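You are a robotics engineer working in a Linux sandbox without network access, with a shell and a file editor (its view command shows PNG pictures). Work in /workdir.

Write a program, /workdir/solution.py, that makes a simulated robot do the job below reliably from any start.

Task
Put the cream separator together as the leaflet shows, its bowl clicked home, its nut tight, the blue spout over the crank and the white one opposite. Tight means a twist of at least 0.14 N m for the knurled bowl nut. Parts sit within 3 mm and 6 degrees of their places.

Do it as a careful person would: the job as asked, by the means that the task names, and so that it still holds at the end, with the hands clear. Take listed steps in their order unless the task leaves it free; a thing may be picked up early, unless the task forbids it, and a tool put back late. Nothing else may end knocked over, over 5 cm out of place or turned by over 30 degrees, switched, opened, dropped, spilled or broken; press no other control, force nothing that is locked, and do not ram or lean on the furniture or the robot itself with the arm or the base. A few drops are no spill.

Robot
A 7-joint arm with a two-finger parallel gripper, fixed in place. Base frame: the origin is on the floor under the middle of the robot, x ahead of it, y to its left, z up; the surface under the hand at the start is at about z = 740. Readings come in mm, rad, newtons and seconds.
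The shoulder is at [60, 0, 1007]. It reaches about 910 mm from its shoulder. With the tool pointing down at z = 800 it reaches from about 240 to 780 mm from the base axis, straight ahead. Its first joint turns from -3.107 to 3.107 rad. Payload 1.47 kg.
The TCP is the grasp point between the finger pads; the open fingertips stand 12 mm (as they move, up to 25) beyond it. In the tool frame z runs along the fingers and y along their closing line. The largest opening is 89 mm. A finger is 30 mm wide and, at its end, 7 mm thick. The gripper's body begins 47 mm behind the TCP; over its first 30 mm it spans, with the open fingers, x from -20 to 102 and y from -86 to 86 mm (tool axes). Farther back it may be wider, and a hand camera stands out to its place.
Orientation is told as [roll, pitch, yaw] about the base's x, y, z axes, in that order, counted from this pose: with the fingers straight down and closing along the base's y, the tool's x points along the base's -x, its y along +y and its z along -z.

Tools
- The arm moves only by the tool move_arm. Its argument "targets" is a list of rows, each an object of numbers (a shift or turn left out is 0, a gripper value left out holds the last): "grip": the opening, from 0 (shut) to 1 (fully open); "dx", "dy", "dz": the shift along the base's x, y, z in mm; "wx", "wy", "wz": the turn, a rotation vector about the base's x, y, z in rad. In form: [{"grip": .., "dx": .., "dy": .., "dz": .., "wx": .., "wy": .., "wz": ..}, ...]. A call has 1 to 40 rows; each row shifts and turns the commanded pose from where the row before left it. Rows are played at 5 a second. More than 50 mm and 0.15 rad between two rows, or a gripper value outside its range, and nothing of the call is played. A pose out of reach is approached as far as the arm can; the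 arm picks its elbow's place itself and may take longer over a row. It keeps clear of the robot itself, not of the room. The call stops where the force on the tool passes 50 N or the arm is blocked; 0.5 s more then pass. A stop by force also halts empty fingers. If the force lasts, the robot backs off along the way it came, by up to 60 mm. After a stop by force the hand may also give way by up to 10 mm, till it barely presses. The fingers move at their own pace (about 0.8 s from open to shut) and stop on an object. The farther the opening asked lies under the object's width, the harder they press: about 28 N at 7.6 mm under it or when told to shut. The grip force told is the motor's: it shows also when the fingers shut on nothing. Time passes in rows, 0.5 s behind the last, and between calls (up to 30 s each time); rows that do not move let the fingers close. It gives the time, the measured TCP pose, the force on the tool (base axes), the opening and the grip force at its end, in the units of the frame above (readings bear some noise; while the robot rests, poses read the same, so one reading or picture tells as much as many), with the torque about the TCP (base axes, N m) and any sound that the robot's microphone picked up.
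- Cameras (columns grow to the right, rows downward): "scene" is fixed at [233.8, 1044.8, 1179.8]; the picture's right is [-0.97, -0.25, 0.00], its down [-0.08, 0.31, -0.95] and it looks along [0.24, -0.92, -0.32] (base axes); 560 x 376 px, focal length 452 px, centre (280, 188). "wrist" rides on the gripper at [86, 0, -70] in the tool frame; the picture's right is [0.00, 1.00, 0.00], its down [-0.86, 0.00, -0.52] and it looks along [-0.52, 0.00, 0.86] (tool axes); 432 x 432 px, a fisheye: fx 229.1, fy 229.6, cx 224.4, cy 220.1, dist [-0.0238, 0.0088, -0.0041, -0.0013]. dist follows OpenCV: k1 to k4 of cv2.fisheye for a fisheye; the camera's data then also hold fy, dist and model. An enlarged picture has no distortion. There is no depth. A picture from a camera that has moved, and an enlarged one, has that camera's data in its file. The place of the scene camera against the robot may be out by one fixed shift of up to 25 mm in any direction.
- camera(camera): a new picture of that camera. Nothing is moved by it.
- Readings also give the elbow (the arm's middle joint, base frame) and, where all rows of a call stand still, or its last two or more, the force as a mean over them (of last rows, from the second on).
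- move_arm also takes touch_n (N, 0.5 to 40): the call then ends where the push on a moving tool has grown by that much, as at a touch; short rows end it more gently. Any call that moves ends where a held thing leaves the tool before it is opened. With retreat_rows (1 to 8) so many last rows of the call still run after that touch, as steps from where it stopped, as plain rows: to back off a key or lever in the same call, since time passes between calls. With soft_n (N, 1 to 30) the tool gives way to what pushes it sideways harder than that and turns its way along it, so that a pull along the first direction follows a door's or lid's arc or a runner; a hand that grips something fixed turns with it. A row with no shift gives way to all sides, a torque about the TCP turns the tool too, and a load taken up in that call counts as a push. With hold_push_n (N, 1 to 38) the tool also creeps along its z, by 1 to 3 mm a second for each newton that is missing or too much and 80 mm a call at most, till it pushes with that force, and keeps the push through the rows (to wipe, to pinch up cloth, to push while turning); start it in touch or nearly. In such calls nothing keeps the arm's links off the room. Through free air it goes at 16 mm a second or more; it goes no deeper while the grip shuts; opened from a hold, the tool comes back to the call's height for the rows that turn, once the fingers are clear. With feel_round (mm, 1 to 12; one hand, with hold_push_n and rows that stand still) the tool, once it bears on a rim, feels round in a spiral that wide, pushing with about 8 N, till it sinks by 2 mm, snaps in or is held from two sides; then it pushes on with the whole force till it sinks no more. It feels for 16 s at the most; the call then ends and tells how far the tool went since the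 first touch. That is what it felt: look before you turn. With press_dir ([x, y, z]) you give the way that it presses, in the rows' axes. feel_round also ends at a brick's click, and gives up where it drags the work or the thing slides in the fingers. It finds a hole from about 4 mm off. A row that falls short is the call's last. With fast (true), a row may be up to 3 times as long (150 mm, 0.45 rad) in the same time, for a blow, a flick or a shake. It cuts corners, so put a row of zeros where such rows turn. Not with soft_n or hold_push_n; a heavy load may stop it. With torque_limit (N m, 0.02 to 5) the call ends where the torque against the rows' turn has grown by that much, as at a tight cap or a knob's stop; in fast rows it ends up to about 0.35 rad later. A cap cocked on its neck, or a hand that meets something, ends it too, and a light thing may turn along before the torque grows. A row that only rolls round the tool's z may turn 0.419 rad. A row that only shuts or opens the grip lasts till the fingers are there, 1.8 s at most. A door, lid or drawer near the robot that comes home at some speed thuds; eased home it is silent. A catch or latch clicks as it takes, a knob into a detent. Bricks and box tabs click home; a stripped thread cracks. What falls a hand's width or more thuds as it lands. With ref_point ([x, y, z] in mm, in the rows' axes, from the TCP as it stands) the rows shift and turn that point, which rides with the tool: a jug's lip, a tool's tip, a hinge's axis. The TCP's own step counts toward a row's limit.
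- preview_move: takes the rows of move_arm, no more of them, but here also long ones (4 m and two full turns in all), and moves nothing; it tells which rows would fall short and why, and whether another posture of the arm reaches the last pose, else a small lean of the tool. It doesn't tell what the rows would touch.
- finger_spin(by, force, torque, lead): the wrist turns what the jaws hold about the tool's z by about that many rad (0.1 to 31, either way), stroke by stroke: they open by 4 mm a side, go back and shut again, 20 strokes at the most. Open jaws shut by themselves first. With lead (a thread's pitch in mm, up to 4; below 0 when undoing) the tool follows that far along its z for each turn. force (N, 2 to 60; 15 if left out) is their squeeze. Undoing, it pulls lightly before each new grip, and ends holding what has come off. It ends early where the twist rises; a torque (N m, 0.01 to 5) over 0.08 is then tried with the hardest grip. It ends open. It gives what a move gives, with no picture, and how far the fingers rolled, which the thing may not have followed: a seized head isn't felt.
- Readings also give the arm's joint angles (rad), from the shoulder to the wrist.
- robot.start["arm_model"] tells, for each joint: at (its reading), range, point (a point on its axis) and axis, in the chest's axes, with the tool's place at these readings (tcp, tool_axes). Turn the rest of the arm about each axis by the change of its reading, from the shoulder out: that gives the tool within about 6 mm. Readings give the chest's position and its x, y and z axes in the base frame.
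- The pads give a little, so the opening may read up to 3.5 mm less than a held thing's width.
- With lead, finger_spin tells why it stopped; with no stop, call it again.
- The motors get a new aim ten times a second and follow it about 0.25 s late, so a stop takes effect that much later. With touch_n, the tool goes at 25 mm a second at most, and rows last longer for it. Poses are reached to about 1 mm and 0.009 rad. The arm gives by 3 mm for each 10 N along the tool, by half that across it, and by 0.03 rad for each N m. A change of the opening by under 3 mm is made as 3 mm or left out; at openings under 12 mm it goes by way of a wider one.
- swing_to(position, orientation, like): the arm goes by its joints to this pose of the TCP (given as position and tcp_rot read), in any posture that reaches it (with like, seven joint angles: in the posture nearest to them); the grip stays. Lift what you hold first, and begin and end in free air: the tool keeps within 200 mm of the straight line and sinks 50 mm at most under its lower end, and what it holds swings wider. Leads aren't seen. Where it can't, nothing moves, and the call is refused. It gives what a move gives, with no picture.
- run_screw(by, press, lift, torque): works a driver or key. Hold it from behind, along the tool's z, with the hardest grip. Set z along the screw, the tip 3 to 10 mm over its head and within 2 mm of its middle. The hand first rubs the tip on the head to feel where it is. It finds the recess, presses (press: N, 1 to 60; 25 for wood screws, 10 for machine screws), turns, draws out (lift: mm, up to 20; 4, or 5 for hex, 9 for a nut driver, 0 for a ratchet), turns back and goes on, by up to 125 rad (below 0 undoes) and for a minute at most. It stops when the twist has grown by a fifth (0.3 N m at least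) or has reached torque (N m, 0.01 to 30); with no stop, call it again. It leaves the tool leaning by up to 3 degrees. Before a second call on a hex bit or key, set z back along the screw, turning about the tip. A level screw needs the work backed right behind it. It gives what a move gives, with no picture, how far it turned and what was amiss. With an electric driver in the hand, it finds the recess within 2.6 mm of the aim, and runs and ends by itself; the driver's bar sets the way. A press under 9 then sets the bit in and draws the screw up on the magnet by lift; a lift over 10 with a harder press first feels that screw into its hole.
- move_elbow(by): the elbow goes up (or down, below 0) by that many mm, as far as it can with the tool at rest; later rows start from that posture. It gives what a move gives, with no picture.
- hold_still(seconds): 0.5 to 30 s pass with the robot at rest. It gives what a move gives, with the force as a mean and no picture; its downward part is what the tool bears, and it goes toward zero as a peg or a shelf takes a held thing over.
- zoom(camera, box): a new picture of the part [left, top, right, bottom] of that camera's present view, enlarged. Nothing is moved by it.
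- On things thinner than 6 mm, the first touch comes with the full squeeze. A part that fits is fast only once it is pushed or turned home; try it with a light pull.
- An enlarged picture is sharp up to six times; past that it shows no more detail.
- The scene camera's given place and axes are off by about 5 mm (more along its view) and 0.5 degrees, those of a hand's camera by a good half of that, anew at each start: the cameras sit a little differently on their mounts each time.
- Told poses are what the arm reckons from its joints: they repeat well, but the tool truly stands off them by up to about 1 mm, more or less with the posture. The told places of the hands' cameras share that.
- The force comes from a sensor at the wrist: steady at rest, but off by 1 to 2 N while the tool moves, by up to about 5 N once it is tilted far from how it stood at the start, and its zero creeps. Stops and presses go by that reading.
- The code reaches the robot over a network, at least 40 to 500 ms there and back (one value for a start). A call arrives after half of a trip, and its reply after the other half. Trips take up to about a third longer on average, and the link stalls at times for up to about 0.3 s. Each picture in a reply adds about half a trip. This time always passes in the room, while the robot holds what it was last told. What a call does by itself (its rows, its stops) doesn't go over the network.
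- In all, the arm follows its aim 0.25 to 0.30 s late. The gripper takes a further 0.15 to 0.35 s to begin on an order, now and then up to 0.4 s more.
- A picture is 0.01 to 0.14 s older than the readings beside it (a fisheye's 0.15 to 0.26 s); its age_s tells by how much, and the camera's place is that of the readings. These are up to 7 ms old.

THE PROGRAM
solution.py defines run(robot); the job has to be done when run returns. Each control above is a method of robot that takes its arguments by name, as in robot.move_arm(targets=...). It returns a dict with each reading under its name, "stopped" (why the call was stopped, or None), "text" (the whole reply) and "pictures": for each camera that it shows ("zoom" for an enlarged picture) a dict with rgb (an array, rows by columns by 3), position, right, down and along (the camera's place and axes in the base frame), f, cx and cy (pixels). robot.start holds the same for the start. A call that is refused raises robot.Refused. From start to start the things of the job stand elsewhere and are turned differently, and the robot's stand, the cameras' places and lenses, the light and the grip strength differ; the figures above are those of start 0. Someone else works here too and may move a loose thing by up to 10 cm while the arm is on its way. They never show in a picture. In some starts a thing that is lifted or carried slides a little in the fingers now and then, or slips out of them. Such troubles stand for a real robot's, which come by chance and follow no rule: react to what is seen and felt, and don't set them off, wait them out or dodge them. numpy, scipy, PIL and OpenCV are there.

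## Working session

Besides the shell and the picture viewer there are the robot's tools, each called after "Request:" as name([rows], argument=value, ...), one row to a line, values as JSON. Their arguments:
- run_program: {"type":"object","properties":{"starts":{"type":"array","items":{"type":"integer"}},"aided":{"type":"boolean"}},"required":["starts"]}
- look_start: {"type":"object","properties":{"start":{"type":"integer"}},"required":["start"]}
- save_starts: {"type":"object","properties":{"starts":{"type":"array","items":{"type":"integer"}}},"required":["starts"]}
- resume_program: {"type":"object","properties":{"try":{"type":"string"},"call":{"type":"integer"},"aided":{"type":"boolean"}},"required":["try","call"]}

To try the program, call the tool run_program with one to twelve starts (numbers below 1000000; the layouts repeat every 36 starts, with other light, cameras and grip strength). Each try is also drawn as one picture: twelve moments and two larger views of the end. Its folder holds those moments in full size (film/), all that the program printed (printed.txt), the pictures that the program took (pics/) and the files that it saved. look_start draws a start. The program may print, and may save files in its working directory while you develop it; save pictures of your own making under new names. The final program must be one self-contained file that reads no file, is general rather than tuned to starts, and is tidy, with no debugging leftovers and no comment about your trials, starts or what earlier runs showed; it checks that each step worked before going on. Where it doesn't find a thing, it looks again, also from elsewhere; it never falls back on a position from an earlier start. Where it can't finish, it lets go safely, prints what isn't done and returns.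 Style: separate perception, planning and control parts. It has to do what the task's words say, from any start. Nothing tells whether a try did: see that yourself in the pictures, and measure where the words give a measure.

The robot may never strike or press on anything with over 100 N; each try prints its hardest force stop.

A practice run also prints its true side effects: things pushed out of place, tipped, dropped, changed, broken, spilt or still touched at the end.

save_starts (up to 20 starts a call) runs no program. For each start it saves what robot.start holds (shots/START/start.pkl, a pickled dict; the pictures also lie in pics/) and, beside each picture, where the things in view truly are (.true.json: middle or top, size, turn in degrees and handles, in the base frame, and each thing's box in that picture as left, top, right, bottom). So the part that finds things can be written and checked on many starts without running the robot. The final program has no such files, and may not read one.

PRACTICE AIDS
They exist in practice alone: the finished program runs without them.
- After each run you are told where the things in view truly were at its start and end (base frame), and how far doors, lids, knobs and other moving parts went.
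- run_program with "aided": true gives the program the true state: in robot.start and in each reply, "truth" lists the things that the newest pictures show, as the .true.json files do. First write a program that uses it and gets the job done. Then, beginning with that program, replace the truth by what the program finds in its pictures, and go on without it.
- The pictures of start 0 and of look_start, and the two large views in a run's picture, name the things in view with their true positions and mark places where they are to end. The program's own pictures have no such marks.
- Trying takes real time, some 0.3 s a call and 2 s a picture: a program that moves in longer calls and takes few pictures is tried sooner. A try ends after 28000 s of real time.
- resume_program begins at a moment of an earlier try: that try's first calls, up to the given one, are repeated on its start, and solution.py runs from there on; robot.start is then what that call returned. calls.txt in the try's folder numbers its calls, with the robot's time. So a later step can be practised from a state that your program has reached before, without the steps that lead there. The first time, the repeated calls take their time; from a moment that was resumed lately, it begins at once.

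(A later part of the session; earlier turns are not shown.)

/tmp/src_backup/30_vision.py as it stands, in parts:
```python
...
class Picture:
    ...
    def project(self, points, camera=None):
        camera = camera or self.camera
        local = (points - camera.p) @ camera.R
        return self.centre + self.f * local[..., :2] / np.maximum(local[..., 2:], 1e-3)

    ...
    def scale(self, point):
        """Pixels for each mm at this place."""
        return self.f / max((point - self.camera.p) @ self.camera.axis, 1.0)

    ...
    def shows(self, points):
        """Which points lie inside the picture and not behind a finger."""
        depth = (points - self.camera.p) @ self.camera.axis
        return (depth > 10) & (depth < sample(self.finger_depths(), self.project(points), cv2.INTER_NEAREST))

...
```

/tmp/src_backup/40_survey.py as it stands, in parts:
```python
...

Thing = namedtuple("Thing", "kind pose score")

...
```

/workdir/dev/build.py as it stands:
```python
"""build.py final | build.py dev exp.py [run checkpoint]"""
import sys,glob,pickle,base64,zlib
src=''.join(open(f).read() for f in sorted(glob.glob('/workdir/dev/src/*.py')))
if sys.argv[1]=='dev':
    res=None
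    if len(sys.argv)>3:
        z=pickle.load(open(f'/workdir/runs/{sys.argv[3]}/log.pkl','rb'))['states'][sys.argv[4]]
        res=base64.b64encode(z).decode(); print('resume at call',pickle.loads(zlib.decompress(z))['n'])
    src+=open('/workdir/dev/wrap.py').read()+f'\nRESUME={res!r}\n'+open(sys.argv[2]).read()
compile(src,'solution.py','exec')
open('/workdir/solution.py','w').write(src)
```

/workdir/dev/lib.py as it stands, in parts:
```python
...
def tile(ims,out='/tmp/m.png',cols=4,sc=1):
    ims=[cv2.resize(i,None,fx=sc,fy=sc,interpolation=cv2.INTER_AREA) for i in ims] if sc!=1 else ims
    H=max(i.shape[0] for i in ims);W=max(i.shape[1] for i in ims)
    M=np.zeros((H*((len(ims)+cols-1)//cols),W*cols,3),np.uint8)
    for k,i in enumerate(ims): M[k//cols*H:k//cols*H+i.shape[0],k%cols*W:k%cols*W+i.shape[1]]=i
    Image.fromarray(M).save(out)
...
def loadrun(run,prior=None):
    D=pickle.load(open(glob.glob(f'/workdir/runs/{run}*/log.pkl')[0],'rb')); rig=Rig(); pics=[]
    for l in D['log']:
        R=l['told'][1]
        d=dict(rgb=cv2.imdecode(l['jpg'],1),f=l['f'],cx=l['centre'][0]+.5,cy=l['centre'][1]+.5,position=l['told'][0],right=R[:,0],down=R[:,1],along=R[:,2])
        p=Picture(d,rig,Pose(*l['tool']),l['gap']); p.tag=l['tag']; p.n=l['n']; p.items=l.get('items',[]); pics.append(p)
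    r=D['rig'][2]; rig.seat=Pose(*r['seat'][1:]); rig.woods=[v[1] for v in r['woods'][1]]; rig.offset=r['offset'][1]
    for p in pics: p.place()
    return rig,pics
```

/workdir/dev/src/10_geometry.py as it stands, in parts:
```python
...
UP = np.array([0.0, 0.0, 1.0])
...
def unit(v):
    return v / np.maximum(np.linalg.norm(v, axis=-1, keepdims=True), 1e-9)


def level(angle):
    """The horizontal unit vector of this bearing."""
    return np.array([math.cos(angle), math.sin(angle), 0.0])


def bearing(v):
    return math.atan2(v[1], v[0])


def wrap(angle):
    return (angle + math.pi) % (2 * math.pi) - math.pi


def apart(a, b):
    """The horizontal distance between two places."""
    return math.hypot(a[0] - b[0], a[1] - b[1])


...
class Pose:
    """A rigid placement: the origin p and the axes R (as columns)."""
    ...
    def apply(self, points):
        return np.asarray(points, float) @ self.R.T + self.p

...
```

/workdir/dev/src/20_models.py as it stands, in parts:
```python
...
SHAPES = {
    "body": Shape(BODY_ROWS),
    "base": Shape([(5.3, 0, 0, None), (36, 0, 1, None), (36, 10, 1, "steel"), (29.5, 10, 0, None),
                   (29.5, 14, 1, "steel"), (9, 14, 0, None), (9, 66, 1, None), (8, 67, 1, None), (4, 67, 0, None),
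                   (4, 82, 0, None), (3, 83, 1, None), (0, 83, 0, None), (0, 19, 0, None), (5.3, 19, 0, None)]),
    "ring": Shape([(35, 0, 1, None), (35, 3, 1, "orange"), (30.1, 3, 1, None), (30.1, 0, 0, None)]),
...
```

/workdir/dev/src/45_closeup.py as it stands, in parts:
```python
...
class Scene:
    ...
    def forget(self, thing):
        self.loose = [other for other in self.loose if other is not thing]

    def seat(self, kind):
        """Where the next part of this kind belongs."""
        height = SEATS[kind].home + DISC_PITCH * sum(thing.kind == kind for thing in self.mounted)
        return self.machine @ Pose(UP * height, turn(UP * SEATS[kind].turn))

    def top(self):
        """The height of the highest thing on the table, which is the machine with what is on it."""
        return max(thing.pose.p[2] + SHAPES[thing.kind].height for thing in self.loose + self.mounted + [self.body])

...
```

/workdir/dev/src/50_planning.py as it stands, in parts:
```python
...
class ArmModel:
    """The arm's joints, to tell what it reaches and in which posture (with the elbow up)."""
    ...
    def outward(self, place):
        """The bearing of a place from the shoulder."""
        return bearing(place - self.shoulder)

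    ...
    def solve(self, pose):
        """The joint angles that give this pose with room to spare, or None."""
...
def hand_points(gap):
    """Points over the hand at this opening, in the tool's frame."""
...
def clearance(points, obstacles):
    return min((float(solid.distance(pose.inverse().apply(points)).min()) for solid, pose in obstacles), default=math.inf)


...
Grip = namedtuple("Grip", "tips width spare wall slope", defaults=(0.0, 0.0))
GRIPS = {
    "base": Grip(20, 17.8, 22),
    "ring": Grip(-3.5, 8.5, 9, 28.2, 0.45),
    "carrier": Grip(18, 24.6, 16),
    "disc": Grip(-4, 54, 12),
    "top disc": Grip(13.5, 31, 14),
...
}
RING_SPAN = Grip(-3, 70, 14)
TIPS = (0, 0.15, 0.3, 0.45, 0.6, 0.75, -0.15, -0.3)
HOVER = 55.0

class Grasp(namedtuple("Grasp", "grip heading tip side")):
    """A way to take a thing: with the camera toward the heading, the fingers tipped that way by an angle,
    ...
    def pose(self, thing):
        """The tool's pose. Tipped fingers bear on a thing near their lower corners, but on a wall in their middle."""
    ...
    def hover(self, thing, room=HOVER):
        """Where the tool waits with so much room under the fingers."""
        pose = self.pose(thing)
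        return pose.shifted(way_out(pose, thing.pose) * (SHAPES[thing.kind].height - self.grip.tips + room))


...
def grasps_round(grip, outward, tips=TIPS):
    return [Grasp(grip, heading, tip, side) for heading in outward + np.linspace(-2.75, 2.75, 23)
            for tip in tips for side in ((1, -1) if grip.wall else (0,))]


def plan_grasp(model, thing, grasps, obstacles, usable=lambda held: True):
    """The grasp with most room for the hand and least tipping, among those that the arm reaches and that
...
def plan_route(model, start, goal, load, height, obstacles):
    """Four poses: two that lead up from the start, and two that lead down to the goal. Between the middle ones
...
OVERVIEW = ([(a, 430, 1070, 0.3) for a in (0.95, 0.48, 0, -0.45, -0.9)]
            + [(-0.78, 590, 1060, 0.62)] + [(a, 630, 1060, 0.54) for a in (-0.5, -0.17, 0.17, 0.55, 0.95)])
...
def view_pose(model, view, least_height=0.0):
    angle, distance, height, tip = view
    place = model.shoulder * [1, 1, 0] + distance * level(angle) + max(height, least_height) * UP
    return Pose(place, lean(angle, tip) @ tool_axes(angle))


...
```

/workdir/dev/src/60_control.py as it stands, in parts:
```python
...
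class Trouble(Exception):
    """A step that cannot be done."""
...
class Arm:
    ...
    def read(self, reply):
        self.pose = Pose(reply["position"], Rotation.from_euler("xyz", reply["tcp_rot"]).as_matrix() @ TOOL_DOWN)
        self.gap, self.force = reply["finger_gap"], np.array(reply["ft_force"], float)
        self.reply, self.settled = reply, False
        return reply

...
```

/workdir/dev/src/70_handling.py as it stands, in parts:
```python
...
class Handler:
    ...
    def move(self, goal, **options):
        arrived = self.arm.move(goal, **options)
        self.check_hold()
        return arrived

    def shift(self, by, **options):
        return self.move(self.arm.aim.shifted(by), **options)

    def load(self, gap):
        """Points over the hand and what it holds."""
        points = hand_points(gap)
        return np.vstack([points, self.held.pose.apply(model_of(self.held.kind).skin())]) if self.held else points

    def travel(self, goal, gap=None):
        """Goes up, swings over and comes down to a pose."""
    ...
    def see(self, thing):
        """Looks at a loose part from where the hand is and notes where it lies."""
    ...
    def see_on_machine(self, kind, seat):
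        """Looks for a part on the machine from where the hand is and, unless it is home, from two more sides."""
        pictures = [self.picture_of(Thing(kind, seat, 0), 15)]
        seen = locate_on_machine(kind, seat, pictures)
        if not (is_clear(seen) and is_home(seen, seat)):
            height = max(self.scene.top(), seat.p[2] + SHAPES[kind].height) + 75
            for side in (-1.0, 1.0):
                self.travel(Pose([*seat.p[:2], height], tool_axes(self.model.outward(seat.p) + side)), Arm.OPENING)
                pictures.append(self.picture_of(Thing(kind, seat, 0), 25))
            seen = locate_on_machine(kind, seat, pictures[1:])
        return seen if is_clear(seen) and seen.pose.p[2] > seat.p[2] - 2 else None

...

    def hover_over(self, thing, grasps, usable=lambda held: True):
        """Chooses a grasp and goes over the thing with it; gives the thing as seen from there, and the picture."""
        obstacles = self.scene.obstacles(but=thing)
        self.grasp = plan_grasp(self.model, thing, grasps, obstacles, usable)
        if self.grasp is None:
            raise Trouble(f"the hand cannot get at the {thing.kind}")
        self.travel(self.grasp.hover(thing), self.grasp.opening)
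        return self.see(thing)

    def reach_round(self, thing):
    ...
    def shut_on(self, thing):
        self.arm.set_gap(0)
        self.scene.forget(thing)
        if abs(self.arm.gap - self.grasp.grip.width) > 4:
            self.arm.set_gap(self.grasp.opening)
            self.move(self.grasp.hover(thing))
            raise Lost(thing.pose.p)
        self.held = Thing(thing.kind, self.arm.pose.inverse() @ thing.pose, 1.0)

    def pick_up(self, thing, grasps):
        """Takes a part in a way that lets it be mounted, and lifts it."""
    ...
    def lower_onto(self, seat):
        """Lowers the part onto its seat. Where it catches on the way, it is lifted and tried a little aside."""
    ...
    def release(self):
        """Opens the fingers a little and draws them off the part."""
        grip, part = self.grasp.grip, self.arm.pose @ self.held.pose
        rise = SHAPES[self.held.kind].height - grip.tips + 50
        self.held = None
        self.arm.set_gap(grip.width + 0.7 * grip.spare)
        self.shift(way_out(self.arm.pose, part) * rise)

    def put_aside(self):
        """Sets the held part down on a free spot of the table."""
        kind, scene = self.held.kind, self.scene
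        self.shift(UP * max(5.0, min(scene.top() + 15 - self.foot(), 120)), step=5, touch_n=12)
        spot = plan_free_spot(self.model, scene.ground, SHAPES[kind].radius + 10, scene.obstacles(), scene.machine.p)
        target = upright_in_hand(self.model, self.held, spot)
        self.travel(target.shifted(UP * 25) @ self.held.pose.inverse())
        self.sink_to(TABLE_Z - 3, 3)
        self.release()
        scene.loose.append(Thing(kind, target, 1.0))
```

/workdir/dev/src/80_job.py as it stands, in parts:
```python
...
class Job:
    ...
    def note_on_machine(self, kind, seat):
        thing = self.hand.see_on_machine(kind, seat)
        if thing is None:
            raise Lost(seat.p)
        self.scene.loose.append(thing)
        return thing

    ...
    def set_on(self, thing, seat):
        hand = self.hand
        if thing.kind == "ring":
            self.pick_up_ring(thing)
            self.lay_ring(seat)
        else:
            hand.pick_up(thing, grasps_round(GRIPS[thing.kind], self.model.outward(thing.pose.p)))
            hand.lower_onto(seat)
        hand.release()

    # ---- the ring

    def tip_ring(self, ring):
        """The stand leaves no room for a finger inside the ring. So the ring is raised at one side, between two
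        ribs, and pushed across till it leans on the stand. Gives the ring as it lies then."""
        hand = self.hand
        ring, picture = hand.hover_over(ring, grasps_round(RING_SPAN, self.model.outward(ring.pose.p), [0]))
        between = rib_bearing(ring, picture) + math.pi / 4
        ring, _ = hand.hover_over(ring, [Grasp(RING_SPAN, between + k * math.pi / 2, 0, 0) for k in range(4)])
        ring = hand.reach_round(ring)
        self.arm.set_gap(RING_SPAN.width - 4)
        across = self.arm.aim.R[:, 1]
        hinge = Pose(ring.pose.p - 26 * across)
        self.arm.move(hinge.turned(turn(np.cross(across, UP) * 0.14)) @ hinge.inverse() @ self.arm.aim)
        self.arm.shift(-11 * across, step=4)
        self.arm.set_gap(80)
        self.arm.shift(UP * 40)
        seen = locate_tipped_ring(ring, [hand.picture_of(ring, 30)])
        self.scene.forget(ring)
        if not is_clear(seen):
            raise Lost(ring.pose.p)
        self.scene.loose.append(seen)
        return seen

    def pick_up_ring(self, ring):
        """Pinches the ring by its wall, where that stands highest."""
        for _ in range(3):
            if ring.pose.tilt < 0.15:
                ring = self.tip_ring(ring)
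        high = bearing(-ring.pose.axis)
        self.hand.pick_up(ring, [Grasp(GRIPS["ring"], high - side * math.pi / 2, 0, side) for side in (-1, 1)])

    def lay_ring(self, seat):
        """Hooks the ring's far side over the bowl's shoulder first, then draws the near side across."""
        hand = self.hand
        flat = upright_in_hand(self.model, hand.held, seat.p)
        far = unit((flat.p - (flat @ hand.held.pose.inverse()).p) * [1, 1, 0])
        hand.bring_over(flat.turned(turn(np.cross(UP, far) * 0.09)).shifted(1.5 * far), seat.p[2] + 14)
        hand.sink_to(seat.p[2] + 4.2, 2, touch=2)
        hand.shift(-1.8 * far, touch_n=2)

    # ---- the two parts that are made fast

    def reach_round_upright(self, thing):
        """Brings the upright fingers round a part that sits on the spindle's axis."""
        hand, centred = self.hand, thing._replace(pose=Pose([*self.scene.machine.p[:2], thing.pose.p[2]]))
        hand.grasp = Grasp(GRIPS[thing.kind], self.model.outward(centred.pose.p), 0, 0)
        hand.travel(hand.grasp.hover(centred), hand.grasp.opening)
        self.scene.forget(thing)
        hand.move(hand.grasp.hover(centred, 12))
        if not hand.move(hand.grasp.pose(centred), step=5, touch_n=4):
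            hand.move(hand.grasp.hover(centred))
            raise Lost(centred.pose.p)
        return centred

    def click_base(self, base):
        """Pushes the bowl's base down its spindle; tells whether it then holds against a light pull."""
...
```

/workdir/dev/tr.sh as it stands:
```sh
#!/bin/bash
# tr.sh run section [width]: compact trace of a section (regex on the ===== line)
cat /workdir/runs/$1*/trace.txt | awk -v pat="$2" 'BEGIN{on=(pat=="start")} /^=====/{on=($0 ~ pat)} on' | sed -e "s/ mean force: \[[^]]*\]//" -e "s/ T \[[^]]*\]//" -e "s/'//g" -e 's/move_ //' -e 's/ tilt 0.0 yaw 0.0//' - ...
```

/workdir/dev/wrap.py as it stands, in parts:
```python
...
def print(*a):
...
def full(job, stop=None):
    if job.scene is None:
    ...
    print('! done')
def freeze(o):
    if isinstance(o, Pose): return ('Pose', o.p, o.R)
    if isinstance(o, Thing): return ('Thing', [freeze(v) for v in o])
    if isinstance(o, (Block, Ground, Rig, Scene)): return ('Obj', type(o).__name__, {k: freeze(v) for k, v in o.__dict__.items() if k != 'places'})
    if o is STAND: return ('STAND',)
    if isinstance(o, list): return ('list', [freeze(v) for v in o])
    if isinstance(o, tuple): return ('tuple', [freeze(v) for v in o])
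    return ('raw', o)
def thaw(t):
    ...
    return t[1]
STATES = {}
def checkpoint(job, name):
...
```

```bash
cd /workdir; python3 - <<'E'
import re
p='dev/src/80_job.py'; s=open(p).read()
s=s.replace("self.arm.shift(-11 * across, step=4)","self.arm.shift(-15.5 * across, step=4)")
s=s.replace('''        hand = self.hand
        if thing.kind == "ring":
            self.pick_up_ring(thing)
            self.lay_ring(seat)
        else:
            hand.pick_up(thing, grasps_round(GRIPS[thing.kind], self.model.outward(thing.pose.p)))
            hand.lower_onto(seat)
        hand.release()
''','''        hand = self.hand
        if thing.kind != "ring":
            hand.pick_up(thing, grasps_round(GRIPS[thing.kind], self.model.outward(thing.pose.p)))
            hand.lower_onto(seat)
            hand.release()
        elif apart(thing.pose.p, seat.p) < 25:
            self.nudge_ring(thing, seat)
        else:
            self.pick_up_ring(thing)
            self.lay_ring(seat)
''')
s=s.replace('''        hand.shift(-1.8 * far, touch_n=2)
''','''        hand.shift(-1.8 * far, touch_n=2)
        hand.release()

    def nudge_ring(self, ring, seat):
        """A ring that has caught on the bowl's shoulder is pushed in with one fingertip where it sticks out."""
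        hand, offset = self.hand, (ring.pose.p - seat.p) * [1, 1, 0]
        out = unit(offset + 10 * ring.pose.axis * [1, 1, 0])
        edge = ring.pose.p[2] - SHAPES["ring"].radius * (ring.pose.axis @ out)
        flat = Thing("ring", Pose([*ring.pose.p[:2], max(edge, seat.p[2])]))
        pushes = [Grasp(RING_PUSH, bearing(out) - side * math.pi / 2, 0, side) for side in (-1, 1)]
        self.scene.forget(ring)
        hand.go_over(flat, pushes, [])
        hand.move(hand.grasp.hover(flat, 12))
        hand.move(hand.grasp.pose(flat), step=3, touch_n=2)
        hand.shift(-(offset @ out + 4.6) * out, step=2, touch_n=2)
        hand.shift(-self.arm.aim.axis * 60)
''')
open(p,'w').write(s)
p='dev/src/50_planning.py'; s=open(p).read()
s=s.replace("RING_SPAN = Grip(-3, 70, 14)\n","RING_SPAN = Grip(-3, 70, 14)\nRING_PUSH = Grip(3.9, 12, 0, 33.6, 0.45)\n")
open(p,'w').write(s)
p='dev/src/70_handling.py'; s=open(p).read()
s=s.replace('''    def hover_over(self, thing, grasps, usable=lambda held: True):
        """Chooses a grasp and goes over the thing with it; gives the thing as seen from there, and the picture."""
        obstacles = self.scene.obstacles(but=thing)
        self.grasp = plan_grasp(self.model, thing, grasps, obstacles, usable)
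        if self.grasp is None:
            raise Trouble(f"the hand cannot get at the {thing.kind}")
        self.travel(self.grasp.hover(thing), self.grasp.opening)
        return self.see(thing)
''','''    def go_over(self, thing, grasps, obstacles, usable=lambda held: True):
        """Chooses a grasp and goes over the thing with it."""
        self.grasp = plan_grasp(self.model, thing, grasps, obstacles, usable)
        if self.grasp is None:
            raise Trouble(f"the hand cannot get at the {thing.kind}")
        self.travel(self.grasp.hover(thing), self.grasp.opening)

    def hover_over(self, thing, grasps, usable=lambda held: True):
        """Goes over a loose part; gives it as seen from there, and the picture."""
        self.go_over(thing, grasps, self.scene.obstacles(but=thing), usable)
        return self.see(thing)
''')
open(p,'w').write(s)
E
cat > dev/exp2.py <<'E'
def experiment(job):
    job.arm.aim = job.arm.pose
    rest = job.scene.seat('ring')
    job.scene.loose = [t for t in job.scene.loose if t.kind != 'ring']
    job.note_on_machine('ring', rest)
    full(job, 3)
E
python3 dev/build.py dev dev/exp2.py 036_start2 0; sed -n 110,114p runs/036_start2/calls.txt
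```

```text
resume at call 73
110 180.7 s move_arm
111 182.3 s move_arm
112 183.4 s move_arm
113 184.0 s zoom
114 185.5 s move_arm
```

Request:
resume_program(try="036_start2", call=112)

```text
start 2: the program ran to its end; ended at 195 s after 7 calls; force stops 0; side effects: none; picture: runs/037_start2/film.png
truly, at the start (base frame, mm): bowl ring middle [431.0, 266.0, 753.0], turned -93.0 degrees; disc carrier middle [492.0, 16.0, 768.0], turned -153.0 degrees; separator disc middle [613.0, 433.0, 771.0], turned -99.0 degrees; separator disc middle [602.0, 363.0, 771.0], turned -99.0 degrees; separator disc middle [592.0, 294.0, 771.0], turned -99.0 degrees; separator disc middle [581.0, 225.0, 771.0], turned -99.0 degrees; separator disc middle [696.0, 420.0, 771.0], turned -99.0 degrees; separator disc middle [685.0, 351.0, 771.0], turned -99.0 degrees; separator disc middle [675.0, 281.0, 771.0], turned -99.0 degrees; top disc middle [664.0, 212.0, 777.0], turned -99.0 degrees; bowl hood middle [408.0, 376.0, 768.0], turned 5.0 degrees; skim milk spout middle [455.0, -177.0, 764.0], turned 26.0 degrees; cream spout middle [475.0, -456.0, 756.0], turned -74.0 degrees; float chamber middle [661.0, -197.0, 763.0], turned -172.0 degrees; milk float middle [715.0, 37.0, 750.0], turned 169.0 degrees; milk tank middle [690.0, -409.0, 784.0], turned 152.0 degrees
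truly, at the end (base frame, mm): bowl ring middle [582.0, -1.0, 877.0], turned -180.0 degrees; disc carrier middle [492.0, 16.0, 768.0], turned -153.0 degrees; separator disc middle [613.0, 433.0, 771.0], turned -99.0 degrees; separator disc middle [602.0, 363.0, 771.0], turned -99.0 degrees; separator disc middle [592.0, 294.0, 771.0], turned -99.0 degrees; separator disc middle [581.0, 225.0, 771.0], turned -99.0 degrees; separator disc middle [696.0, 420.0, 771.0], turned -99.0 degrees; separator disc middle [685.0, 351.0, 771.0], turned -99.0 degrees; separator disc middle [675.0, 281.0, 771.0], turned -99.0 degrees; top disc middle [664.0, 212.0, 777.0], turned -99.0 degrees; bowl hood middle [408.0, 376.0, 768.0], turned 5.0 degrees; skim milk spout middle [455.0, -177.0, 764.0], turned 26.0 degrees; cream spout middle [475.0, -456.0, 756.0], turned -74.0 degrees; float chamber middle [661.0, -197.0, 763.0], turned -172.0 degrees; milk float middle [715.0, 37.0, 750.0], turned 169.0 degrees; milk tank middle [690.0, -409.0, 784.0], turned 152.0 degrees
! OFF ring [0.51 1.38 2.72] tilt 4.5 yaw -0.1 share 0.81
! OFF ring [0.45 1.41 2.56] tilt 4.9 yaw -0.0 share 0.82
! FAILED ring TypeError: Thing.__new__() missing 1 required positional argument: 'score' call 80
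```

```bash
cd /workdir; sed -i 's/^Thing = namedtuple("Thing", "kind pose score")/Thing = namedtuple("Thing", "kind pose score", defaults=(1.0,))/' dev/src/40_survey.py
sed -i 's/Thing(kind, seat, 0), /Thing(kind, seat), /g; s/self.arm.pose.inverse() @ thing.pose, 1.0)/self.arm.pose.inverse() @ thing.pose)/; s/Thing(kind, target, 1.0)/Thing(kind, target)/' dev/src/70_handling.py
python3 dev/build.py dev dev/exp2.py 036_start2 0
```

```text
resume at call 73
```

Request:
resume_program(try="036_start2", call=112)

```text
start 2: the program ran to its end; ended at 195 s after 7 calls; force stops 0; side effects: none; picture: runs/038_start2/film.png
truly, at the start (base frame, mm): bowl ring middle [431.0, 266.0, 753.0], turned -93.0 degrees; disc carrier middle [492.0, 16.0, 768.0], turned -153.0 degrees; separator disc middle [613.0, 433.0, 771.0], turned -99.0 degrees; separator disc middle [602.0, 363.0, 771.0], turned -99.0 degrees; separator disc middle [592.0, 294.0, 771.0], turned -99.0 degrees; separator disc middle [581.0, 225.0, 771.0], turned -99.0 degrees; separator disc middle [696.0, 420.0, 771.0], turned -99.0 degrees; separator disc middle [685.0, 351.0, 771.0], turned -99.0 degrees; separator disc middle [675.0, 281.0, 771.0], turned -99.0 degrees; top disc middle [664.0, 212.0, 777.0], turned -99.0 degrees; bowl hood middle [408.0, 376.0, 768.0], turned 5.0 degrees; skim milk spout middle [455.0, -177.0, 764.0], turned 26.0 degrees; cream spout middle [475.0, -456.0, 756.0], turned -74.0 degrees; float chamber middle [661.0, -197.0, 763.0], turned -172.0 degrees; milk float middle [715.0, 37.0, 750.0], turned 169.0 degrees; milk tank middle [690.0, -409.0, 784.0], turned 152.0 degrees
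truly, at the end (base frame, mm): bowl ring middle [582.0, -1.0, 877.0], turned -180.0 degrees; disc carrier middle [492.0, 16.0, 768.0], turned -153.0 degrees; separator disc middle [613.0, 433.0, 771.0], turned -99.0 degrees; separator disc middle [602.0, 363.0, 771.0], turned -99.0 degrees; separator disc middle [592.0, 294.0, 771.0], turned -99.0 degrees; separator disc middle [581.0, 225.0, 771.0], turned -99.0 degrees; separator disc middle [696.0, 420.0, 771.0], turned -99.0 degrees; separator disc middle [685.0, 351.0, 771.0], turned -99.0 degrees; separator disc middle [675.0, 281.0, 771.0], turned -99.0 degrees; top disc middle [664.0, 212.0, 777.0], turned -99.0 degrees; bowl hood middle [408.0, 376.0, 768.0], turned 5.0 degrees; skim milk spout middle [455.0, -177.0, 764.0], turned 26.0 degrees; cream spout middle [475.0, -456.0, 756.0], turned -74.0 degrees; float chamber middle [661.0, -197.0, 763.0], turned -172.0 degrees; milk float middle [715.0, 37.0, 750.0], turned 169.0 degrees; milk tank middle [690.0, -409.0, 784.0], turned 152.0 degrees
! OFF ring [0.5  1.37 2.7 ] tilt 4.5 yaw -0.1 share 0.79
! OFF ring [0.3  1.59 2.79] tilt 4.7 yaw -0.0 share 0.81
! FAILED ring <run_path>.Trouble: the hand cannot get at the ring call 80
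```

```bash
cd /workdir; cat >> dev/lib.py <<'E'
import zlib
def loadstate(run,name):
    """scene, rig, model of a checkpoint"""
    src=open('/workdir/dev/wrap.py').read(); g=globals()
    exec(src[src.index('def freeze'):src.index('STATES = {}')],g)
    st=pickle.loads(zlib.decompress(pickle.load(open(glob.glob(f'/workdir/runs/{run}*/log.pkl')[0],'rb'))['states'][name]))
    return thaw(st['job']['scene']),thaw(st['rig']),ArmModel(st['start0'])
E
python3 - <<'E'
exec(open('/workdir/dev/lib.py').read())
scene,rig,model=loadstate('036_start2','0')
print(model.limits)
seat=scene.seat('ring'); flat=Thing('ring',Pose(seat.p))
for deg in range(-180,180,20):
    o=[]
    for side in (-1,1):
        g=Grasp(RING_PUSH,math.radians(deg)-side*math.pi/2,0,side)
        o.append((model.solve(g.pose(flat)),model.solve(g.hover(flat))is not None))
    print(deg,o)
E
```

```text
[[-3.05  3.05]
 [-2.02  2.06]
 [-3.05  3.05]
 [-0.05  3.16]
 [-3.05  3.05]
 [-1.66  3.11]
 [-3.05  3.05]]
-180 [(array([-0.  , -0.1 ,  0.  ,  2.55,  0.  ,  0.24,  1.57]), True), (array([-0.  , -0.1 ,  0.  ,  2.55,  0.  ,  0.24, -1.57]), True)]
-160 [(array([-0.05, -0.08,  0.  ,  2.49,  0.51,  0.35,  0.73]), True), (array([-0.05, -0.08,  0.  ,  2.49,  0.51,  0.35, -2.41]), True)]
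-140 [(array([-0.15, -0.01,  0.  ,  2.36,  0.64,  0.58,  0.22]), True), (array([-0.15, -0.01,  0.  ,  2.36,  0.64,  0.58, -2.92]), True)]
-120 [(array([-0.22,  0.11,  0.  ,  2.18,  0.61,  0.81, -0.12]), True), (None, False)]
-100 [(array([-0.26,  0.25,  0.  ,  1.97,  0.53,  1.03, -0.38]), True), (None, False)]
-80 [(array([-0.25,  0.4 ,  0.  ,  1.73,  0.43,  1.24, -0.61]), True), (array([-0.25,  0.4 ,  0.  ,  1.73,  0.43,  1.24,  2.53]), True)]
-60 [(array([-0.21,  0.55,  0.  ,  1.48,  0.33,  1.43, -0.84]), True), (array([-0.21,  0.55,  0.  ,  1.48,  0.33,  1.43,  2.31]), True)]
-40 [(array([-0.15,  0.69,  0.  ,  1.25,  0.23,  1.6 , -1.07]), True), (array([-0.15,  0.69,  0.  ,  1.25,  0.23,  1.6 ,  2.08]), True)]
-20 [(array([-0.08,  0.79,  0.  ,  1.06,  0.12,  1.72, -1.31]), False), (array([-0.08,  0.79,  0.  ,  1.06,  0.12,  1.72,  1.83]), False)]
0 [(array([-0.  ,  0.84,  0.  ,  0.99, -0.  ,  1.77, -1.57]), False), (array([-0.  ,  0.84,  0.  ,  0.99, -0.  ,  1.77,  1.57]), False)]
20 [(array([ 0.08,  0.79,  0.  ,  1.06, -0.12,  1.72, -1.83]), False), (array([ 0.08,  0.79,  0.  ,  1.06, -0.12,  1.72,  1.31]), False)]
40 [(array([ 0.15,  0.69,  0.  ,  1.25, -0.23,  1.6 , -2.08]), True), (array([ 0.15,  0.69,  0.  ,  1.25, -0.23,  1.6 ,  1.06]), True)]
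60 [(array([ 0.21,  0.55,  0.  ,  1.49, -0.33,  1.43, -2.31]), True), (array([ 0.21,  0.55,  0.  ,  1.48, -0.33,  1.43,  0.84]), True)]
80 [(array([ 0.25,  0.4 ,  0.  ,  1.73, -0.43,  1.24, -2.53]), True), (array([ 0.25,  0.4 ,  0.  ,  1.73, -0.43,  1.24,  0.61]), True)]
100 [(None, False), (array([ 0.25,  0.25,  0.  ,  1.97, -0.53,  1.03,  0.38]), True)]
120 [(None, False), (array([ 0.22,  0.11,  0.  ,  2.18, -0.61,  0.81,  0.12]), True)]
140 [(array([ 0.14, -0.01,  0.  ,  2.36, -0.64,  0.57,  2.92]), True), (array([ 0.14, -0.01,  0.  ,  2.36, -0.64,  0.57, -0.22]), True)]
160 [(array([ 0.04, -0.08,  0.  ,  2.49, -0.51,  0.35,  2.41]), True), (array([ 0.04, -0.08,  0.  ,  2.49, -0.51,  0.35, -0.73]), True)]
```

```bash
cd /workdir; python3 - <<'E'
p='dev/src/80_job.py'; s=open(p).read()
a=s.index('    def nudge_ring'); b=s.index('    # ---- the two parts')
s=s[:a]+'''    def nudge_ring(self, ring, seat):
        """A ring that has caught on the bowl's shoulder is pushed in with a finger's corner where it sticks out."""
        hand, offset = self.hand, (ring.pose.p - seat.p) * [1, 1, 0]
        out = unit(offset + 10 * ring.pose.axis * [1, 1, 0])
        edge = ring.pose.p[2] - SHAPES["ring"].radius * (ring.pose.axis @ out)
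        flat = Thing("ring", Pose([*ring.pose.p[:2], max(edge, seat.p[2])]))
        pushes = [Grasp(RING_PUSH, bearing(out) + side * math.pi / 2, tip, 0) for side in (-1, 1) for tip in (0.6, 0.75)]
        self.scene.forget(ring)
        hand.go_over(flat, pushes, self.scene.obstacles())
        hand.move(hand.grasp.hover(flat, 12))
        hand.move(hand.grasp.pose(flat), step=3, touch_n=2)
        hand.shift(-(offset @ out + 3.8) * out, step=2, touch_n=2)
        hand.shift(UP * 10 + 2 * out)
        hand.shift(UP * 50)

'''+s[b:]
open(p,'w').write(s)
p='dev/src/50_planning.py'; s=open(p).read()
s=s.replace("RING_PUSH = Grip(3.9, 12, 0, 33.6, 0.45)\n","RING_PUSH = Grip(0.9, 76, 0)\n")
open(p,'w').write(s)
exec(open('/workdir/dev/lib.py').read())
scene,rig,model=loadstate('036_start2','0')
seat=scene.seat('ring'); flat=Thing('ring',Pose(seat.p))
for deg in range(-180,180,30):
    out=level(math.radians(deg)); flat=Thing('ring',Pose(seat.p+1.5*out))
    pushes = [Grasp(RING_PUSH, bearing(out) + side * math.pi / 2, tip, 0) for side in (-1, 1) for tip in (0.6, 0.75)]
    g=plan_grasp(model,flat,pushes,scene.obstacles())
    print(deg,g and (round(g.heading,2),g.tip,clearance(g.pose(flat).apply(hand_points(76)),scene.obstacles()), plan_route(model,view_pose(model,OVERVIEW[2]),g.hover(flat),hand_points(76),scene.top()+35,scene.obstacles()) is not None))
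E
python3 dev/build.py dev dev/exp2.py 036_start2 0
```

```text
-180 (-4.71, 0.6, 1.3203585902098058, True)
-150 (-1.05, 0.6, 1.2663615448828611, True)
-120 (-0.52, 0.6, 1.264176269157323, True)
-90 (0.0, 0.6, 1.2845966596545766, True)
-60 (0.52, 0.6, 1.3229031858261804, True)
-30 (1.05, 0.6, 1.3693901924721532, True)
0 (1.57, 0.6, 1.4114230959875804, True)
30 (-1.05, 0.6, 1.4192383346950341, True)
60 (-0.52, 0.6, 1.4398002045504075, True)
90 (0.0, 0.6, 1.4358705631962567, True)
120 (0.52, 0.6, 1.4087262798471938, True)
150 (1.05, 0.6, 1.3662701423052435, True)
resume at call 73
```

Request:
resume_program(try="036_start2", call=112)

```text
start 2: the program ran to its end; ended at 252 s after 46 calls; force stops 0; side effects: none; picture: runs/039_start2/film.png
truly, at the start (base frame, mm): bowl ring middle [431.0, 266.0, 753.0], turned -93.0 degrees; disc carrier middle [492.0, 16.0, 768.0], turned -153.0 degrees; separator disc middle [613.0, 433.0, 771.0], turned -99.0 degrees; separator disc middle [602.0, 363.0, 771.0], turned -99.0 degrees; separator disc middle [592.0, 294.0, 771.0], turned -99.0 degrees; separator disc middle [581.0, 225.0, 771.0], turned -99.0 degrees; separator disc middle [696.0, 420.0, 771.0], turned -99.0 degrees; separator disc middle [685.0, 351.0, 771.0], turned -99.0 degrees; separator disc middle [675.0, 281.0, 771.0], turned -99.0 degrees; top disc middle [664.0, 212.0, 777.0], turned -99.0 degrees; bowl hood middle [408.0, 376.0, 768.0], turned 5.0 degrees; skim milk spout middle [455.0, -177.0, 764.0], turned 26.0 degrees; cream spout middle [475.0, -456.0, 756.0], turned -74.0 degrees; float chamber middle [661.0, -197.0, 763.0], turned -172.0 degrees; milk float middle [715.0, 37.0, 750.0], turned 169.0 degrees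; milk tank middle [690.0, -409.0, 784.0], turned 152.0 degrees
truly, at the end (base frame, mm): bowl ring middle [580.0, 0.0, 874.0], turned 180.0 degrees; disc carrier middle [580.0, -1.0, 899.0], turned -156.0 degrees; separator disc middle [613.0, 433.0, 771.0], turned -99.0 degrees; separator disc middle [602.0, 363.0, 771.0], turned -99.0 degrees; separator disc middle [592.0, 294.0, 771.0], turned -99.0 degrees; separator disc middle [581.0, 225.0, 771.0], turned -99.0 degrees; separator disc middle [696.0, 420.0, 771.0], turned -99.0 degrees; separator disc middle [685.0, 351.0, 771.0], turned -99.0 degrees; separator disc middle [675.0, 281.0, 771.0], turned -99.0 degrees; top disc middle [664.0, 212.0, 777.0], turned -99.0 degrees; bowl hood middle [408.0, 376.0, 768.0], turned 5.0 degrees; skim milk spout middle [455.0, -177.0, 764.0], turned 26.0 degrees; cream spout middle [475.0, -456.0, 756.0], turned -74.0 degrees; float chamber middle [661.0, -197.0, 763.0], turned -172.0 degrees; milk float middle [715.0, 37.0, 750.0], turned 169.0 degrees; milk tank middle [690.0, -409.0, 784.0], turned 152.0 degrees
! OFF ring [0.5  1.37 2.7 ] tilt 4.5 yaw -0.1 share 0.79
! OFF ring [0.33 1.27 2.73] tilt 4.7 yaw -0.0 share 0.84
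! done
```

```bash
cd /workdir; dev/tr.sh 039_start2 'start' 200 | sed -n 8,22p; grep -h "^SURVEY" runs/036_start1/trace.txt | cut -c1-700; python3 - <<'E'
exec(open('/workdir/dev/lib.py').read())
rig,pics=loadrun('036_start1')
c=np.array([453,99,770.]); ims=[]
for i,p in enumerate(pics[:11]):
    if p.shows(c[None])[0]:
        u,v=p.project(c).astype(int); print(i,u,v,p.rgb.shape,p.scale(c)); ims.append(cv2.resize(p.rgb[max(v-60,0):v+60,max(u-60,0):u+60],None,fx=3,fy=3))
c=np.array([713,-306,770.])
for i,p in enumerate(pics[:11]):
    if p.shows(c[None])[0]:
        u,v=p.project(c).astype(int); print(i,u,v,p.rgb.shape,p.scale(c)); ims.append(cv2.resize(p.rgb[max(v-60,0):v+60,max(u-60,0):u+60],None,fx=3,fy=3))
tile(ims,cols=4)
E
```

```text
SURVEY {'body': 1} -> body [530 -54   0] t0 0.44
SURVEY {'base': 1, 'ring': 1, 'carrier': 1, 'disc': 7, 'top disc': 1, 'hood': 1, 'nut': 1, 'white spout': 1, 'blue spout': 1, 'chamber': 1, 'float': 1, 'tank': 1, 'plug': 1} -> ring [406 219  12] t0 0.59; white spout [ 355 -203    0] t0 0.58; float [770 209   0] t0 0.55; blue spout [ 377 -497    0] t0 0.53; nut [690 305   0] t0 0.49; tank [ 626 -521    0] t0 0.48; top disc [587 175  25] t0 0.48; chamber [ 533 -285    0] t0 0.45; disc [503 174  25] t0 0.43; base [405 -17   0] t0 0.43; disc [502 244  25] t0 0.43; disc [501 384  25] t0 0.41; disc [585 315  25] t0 0.40; disc [501 314  25] t0 0.39; disc [586 245  25] t0 0.38; disc [585 386  25] t0 0.38; hood [395 425   0] t0 0.37; plug [588 105  
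SURVEY {'carrier': 1} -> carrier [ 712 -313    6] t17 0.22
1 299 273 (432, 432, 3) 0.8752636970001141
2 131 275 (432, 432, 3) 0.8737608229818554
5 7 247 (432, 432, 3) 0.8770176619408977
6 179 224 (432, 432, 3) 0.8935313753032738
7 391 247 (432, 432, 3) 0.8977673420898898
```

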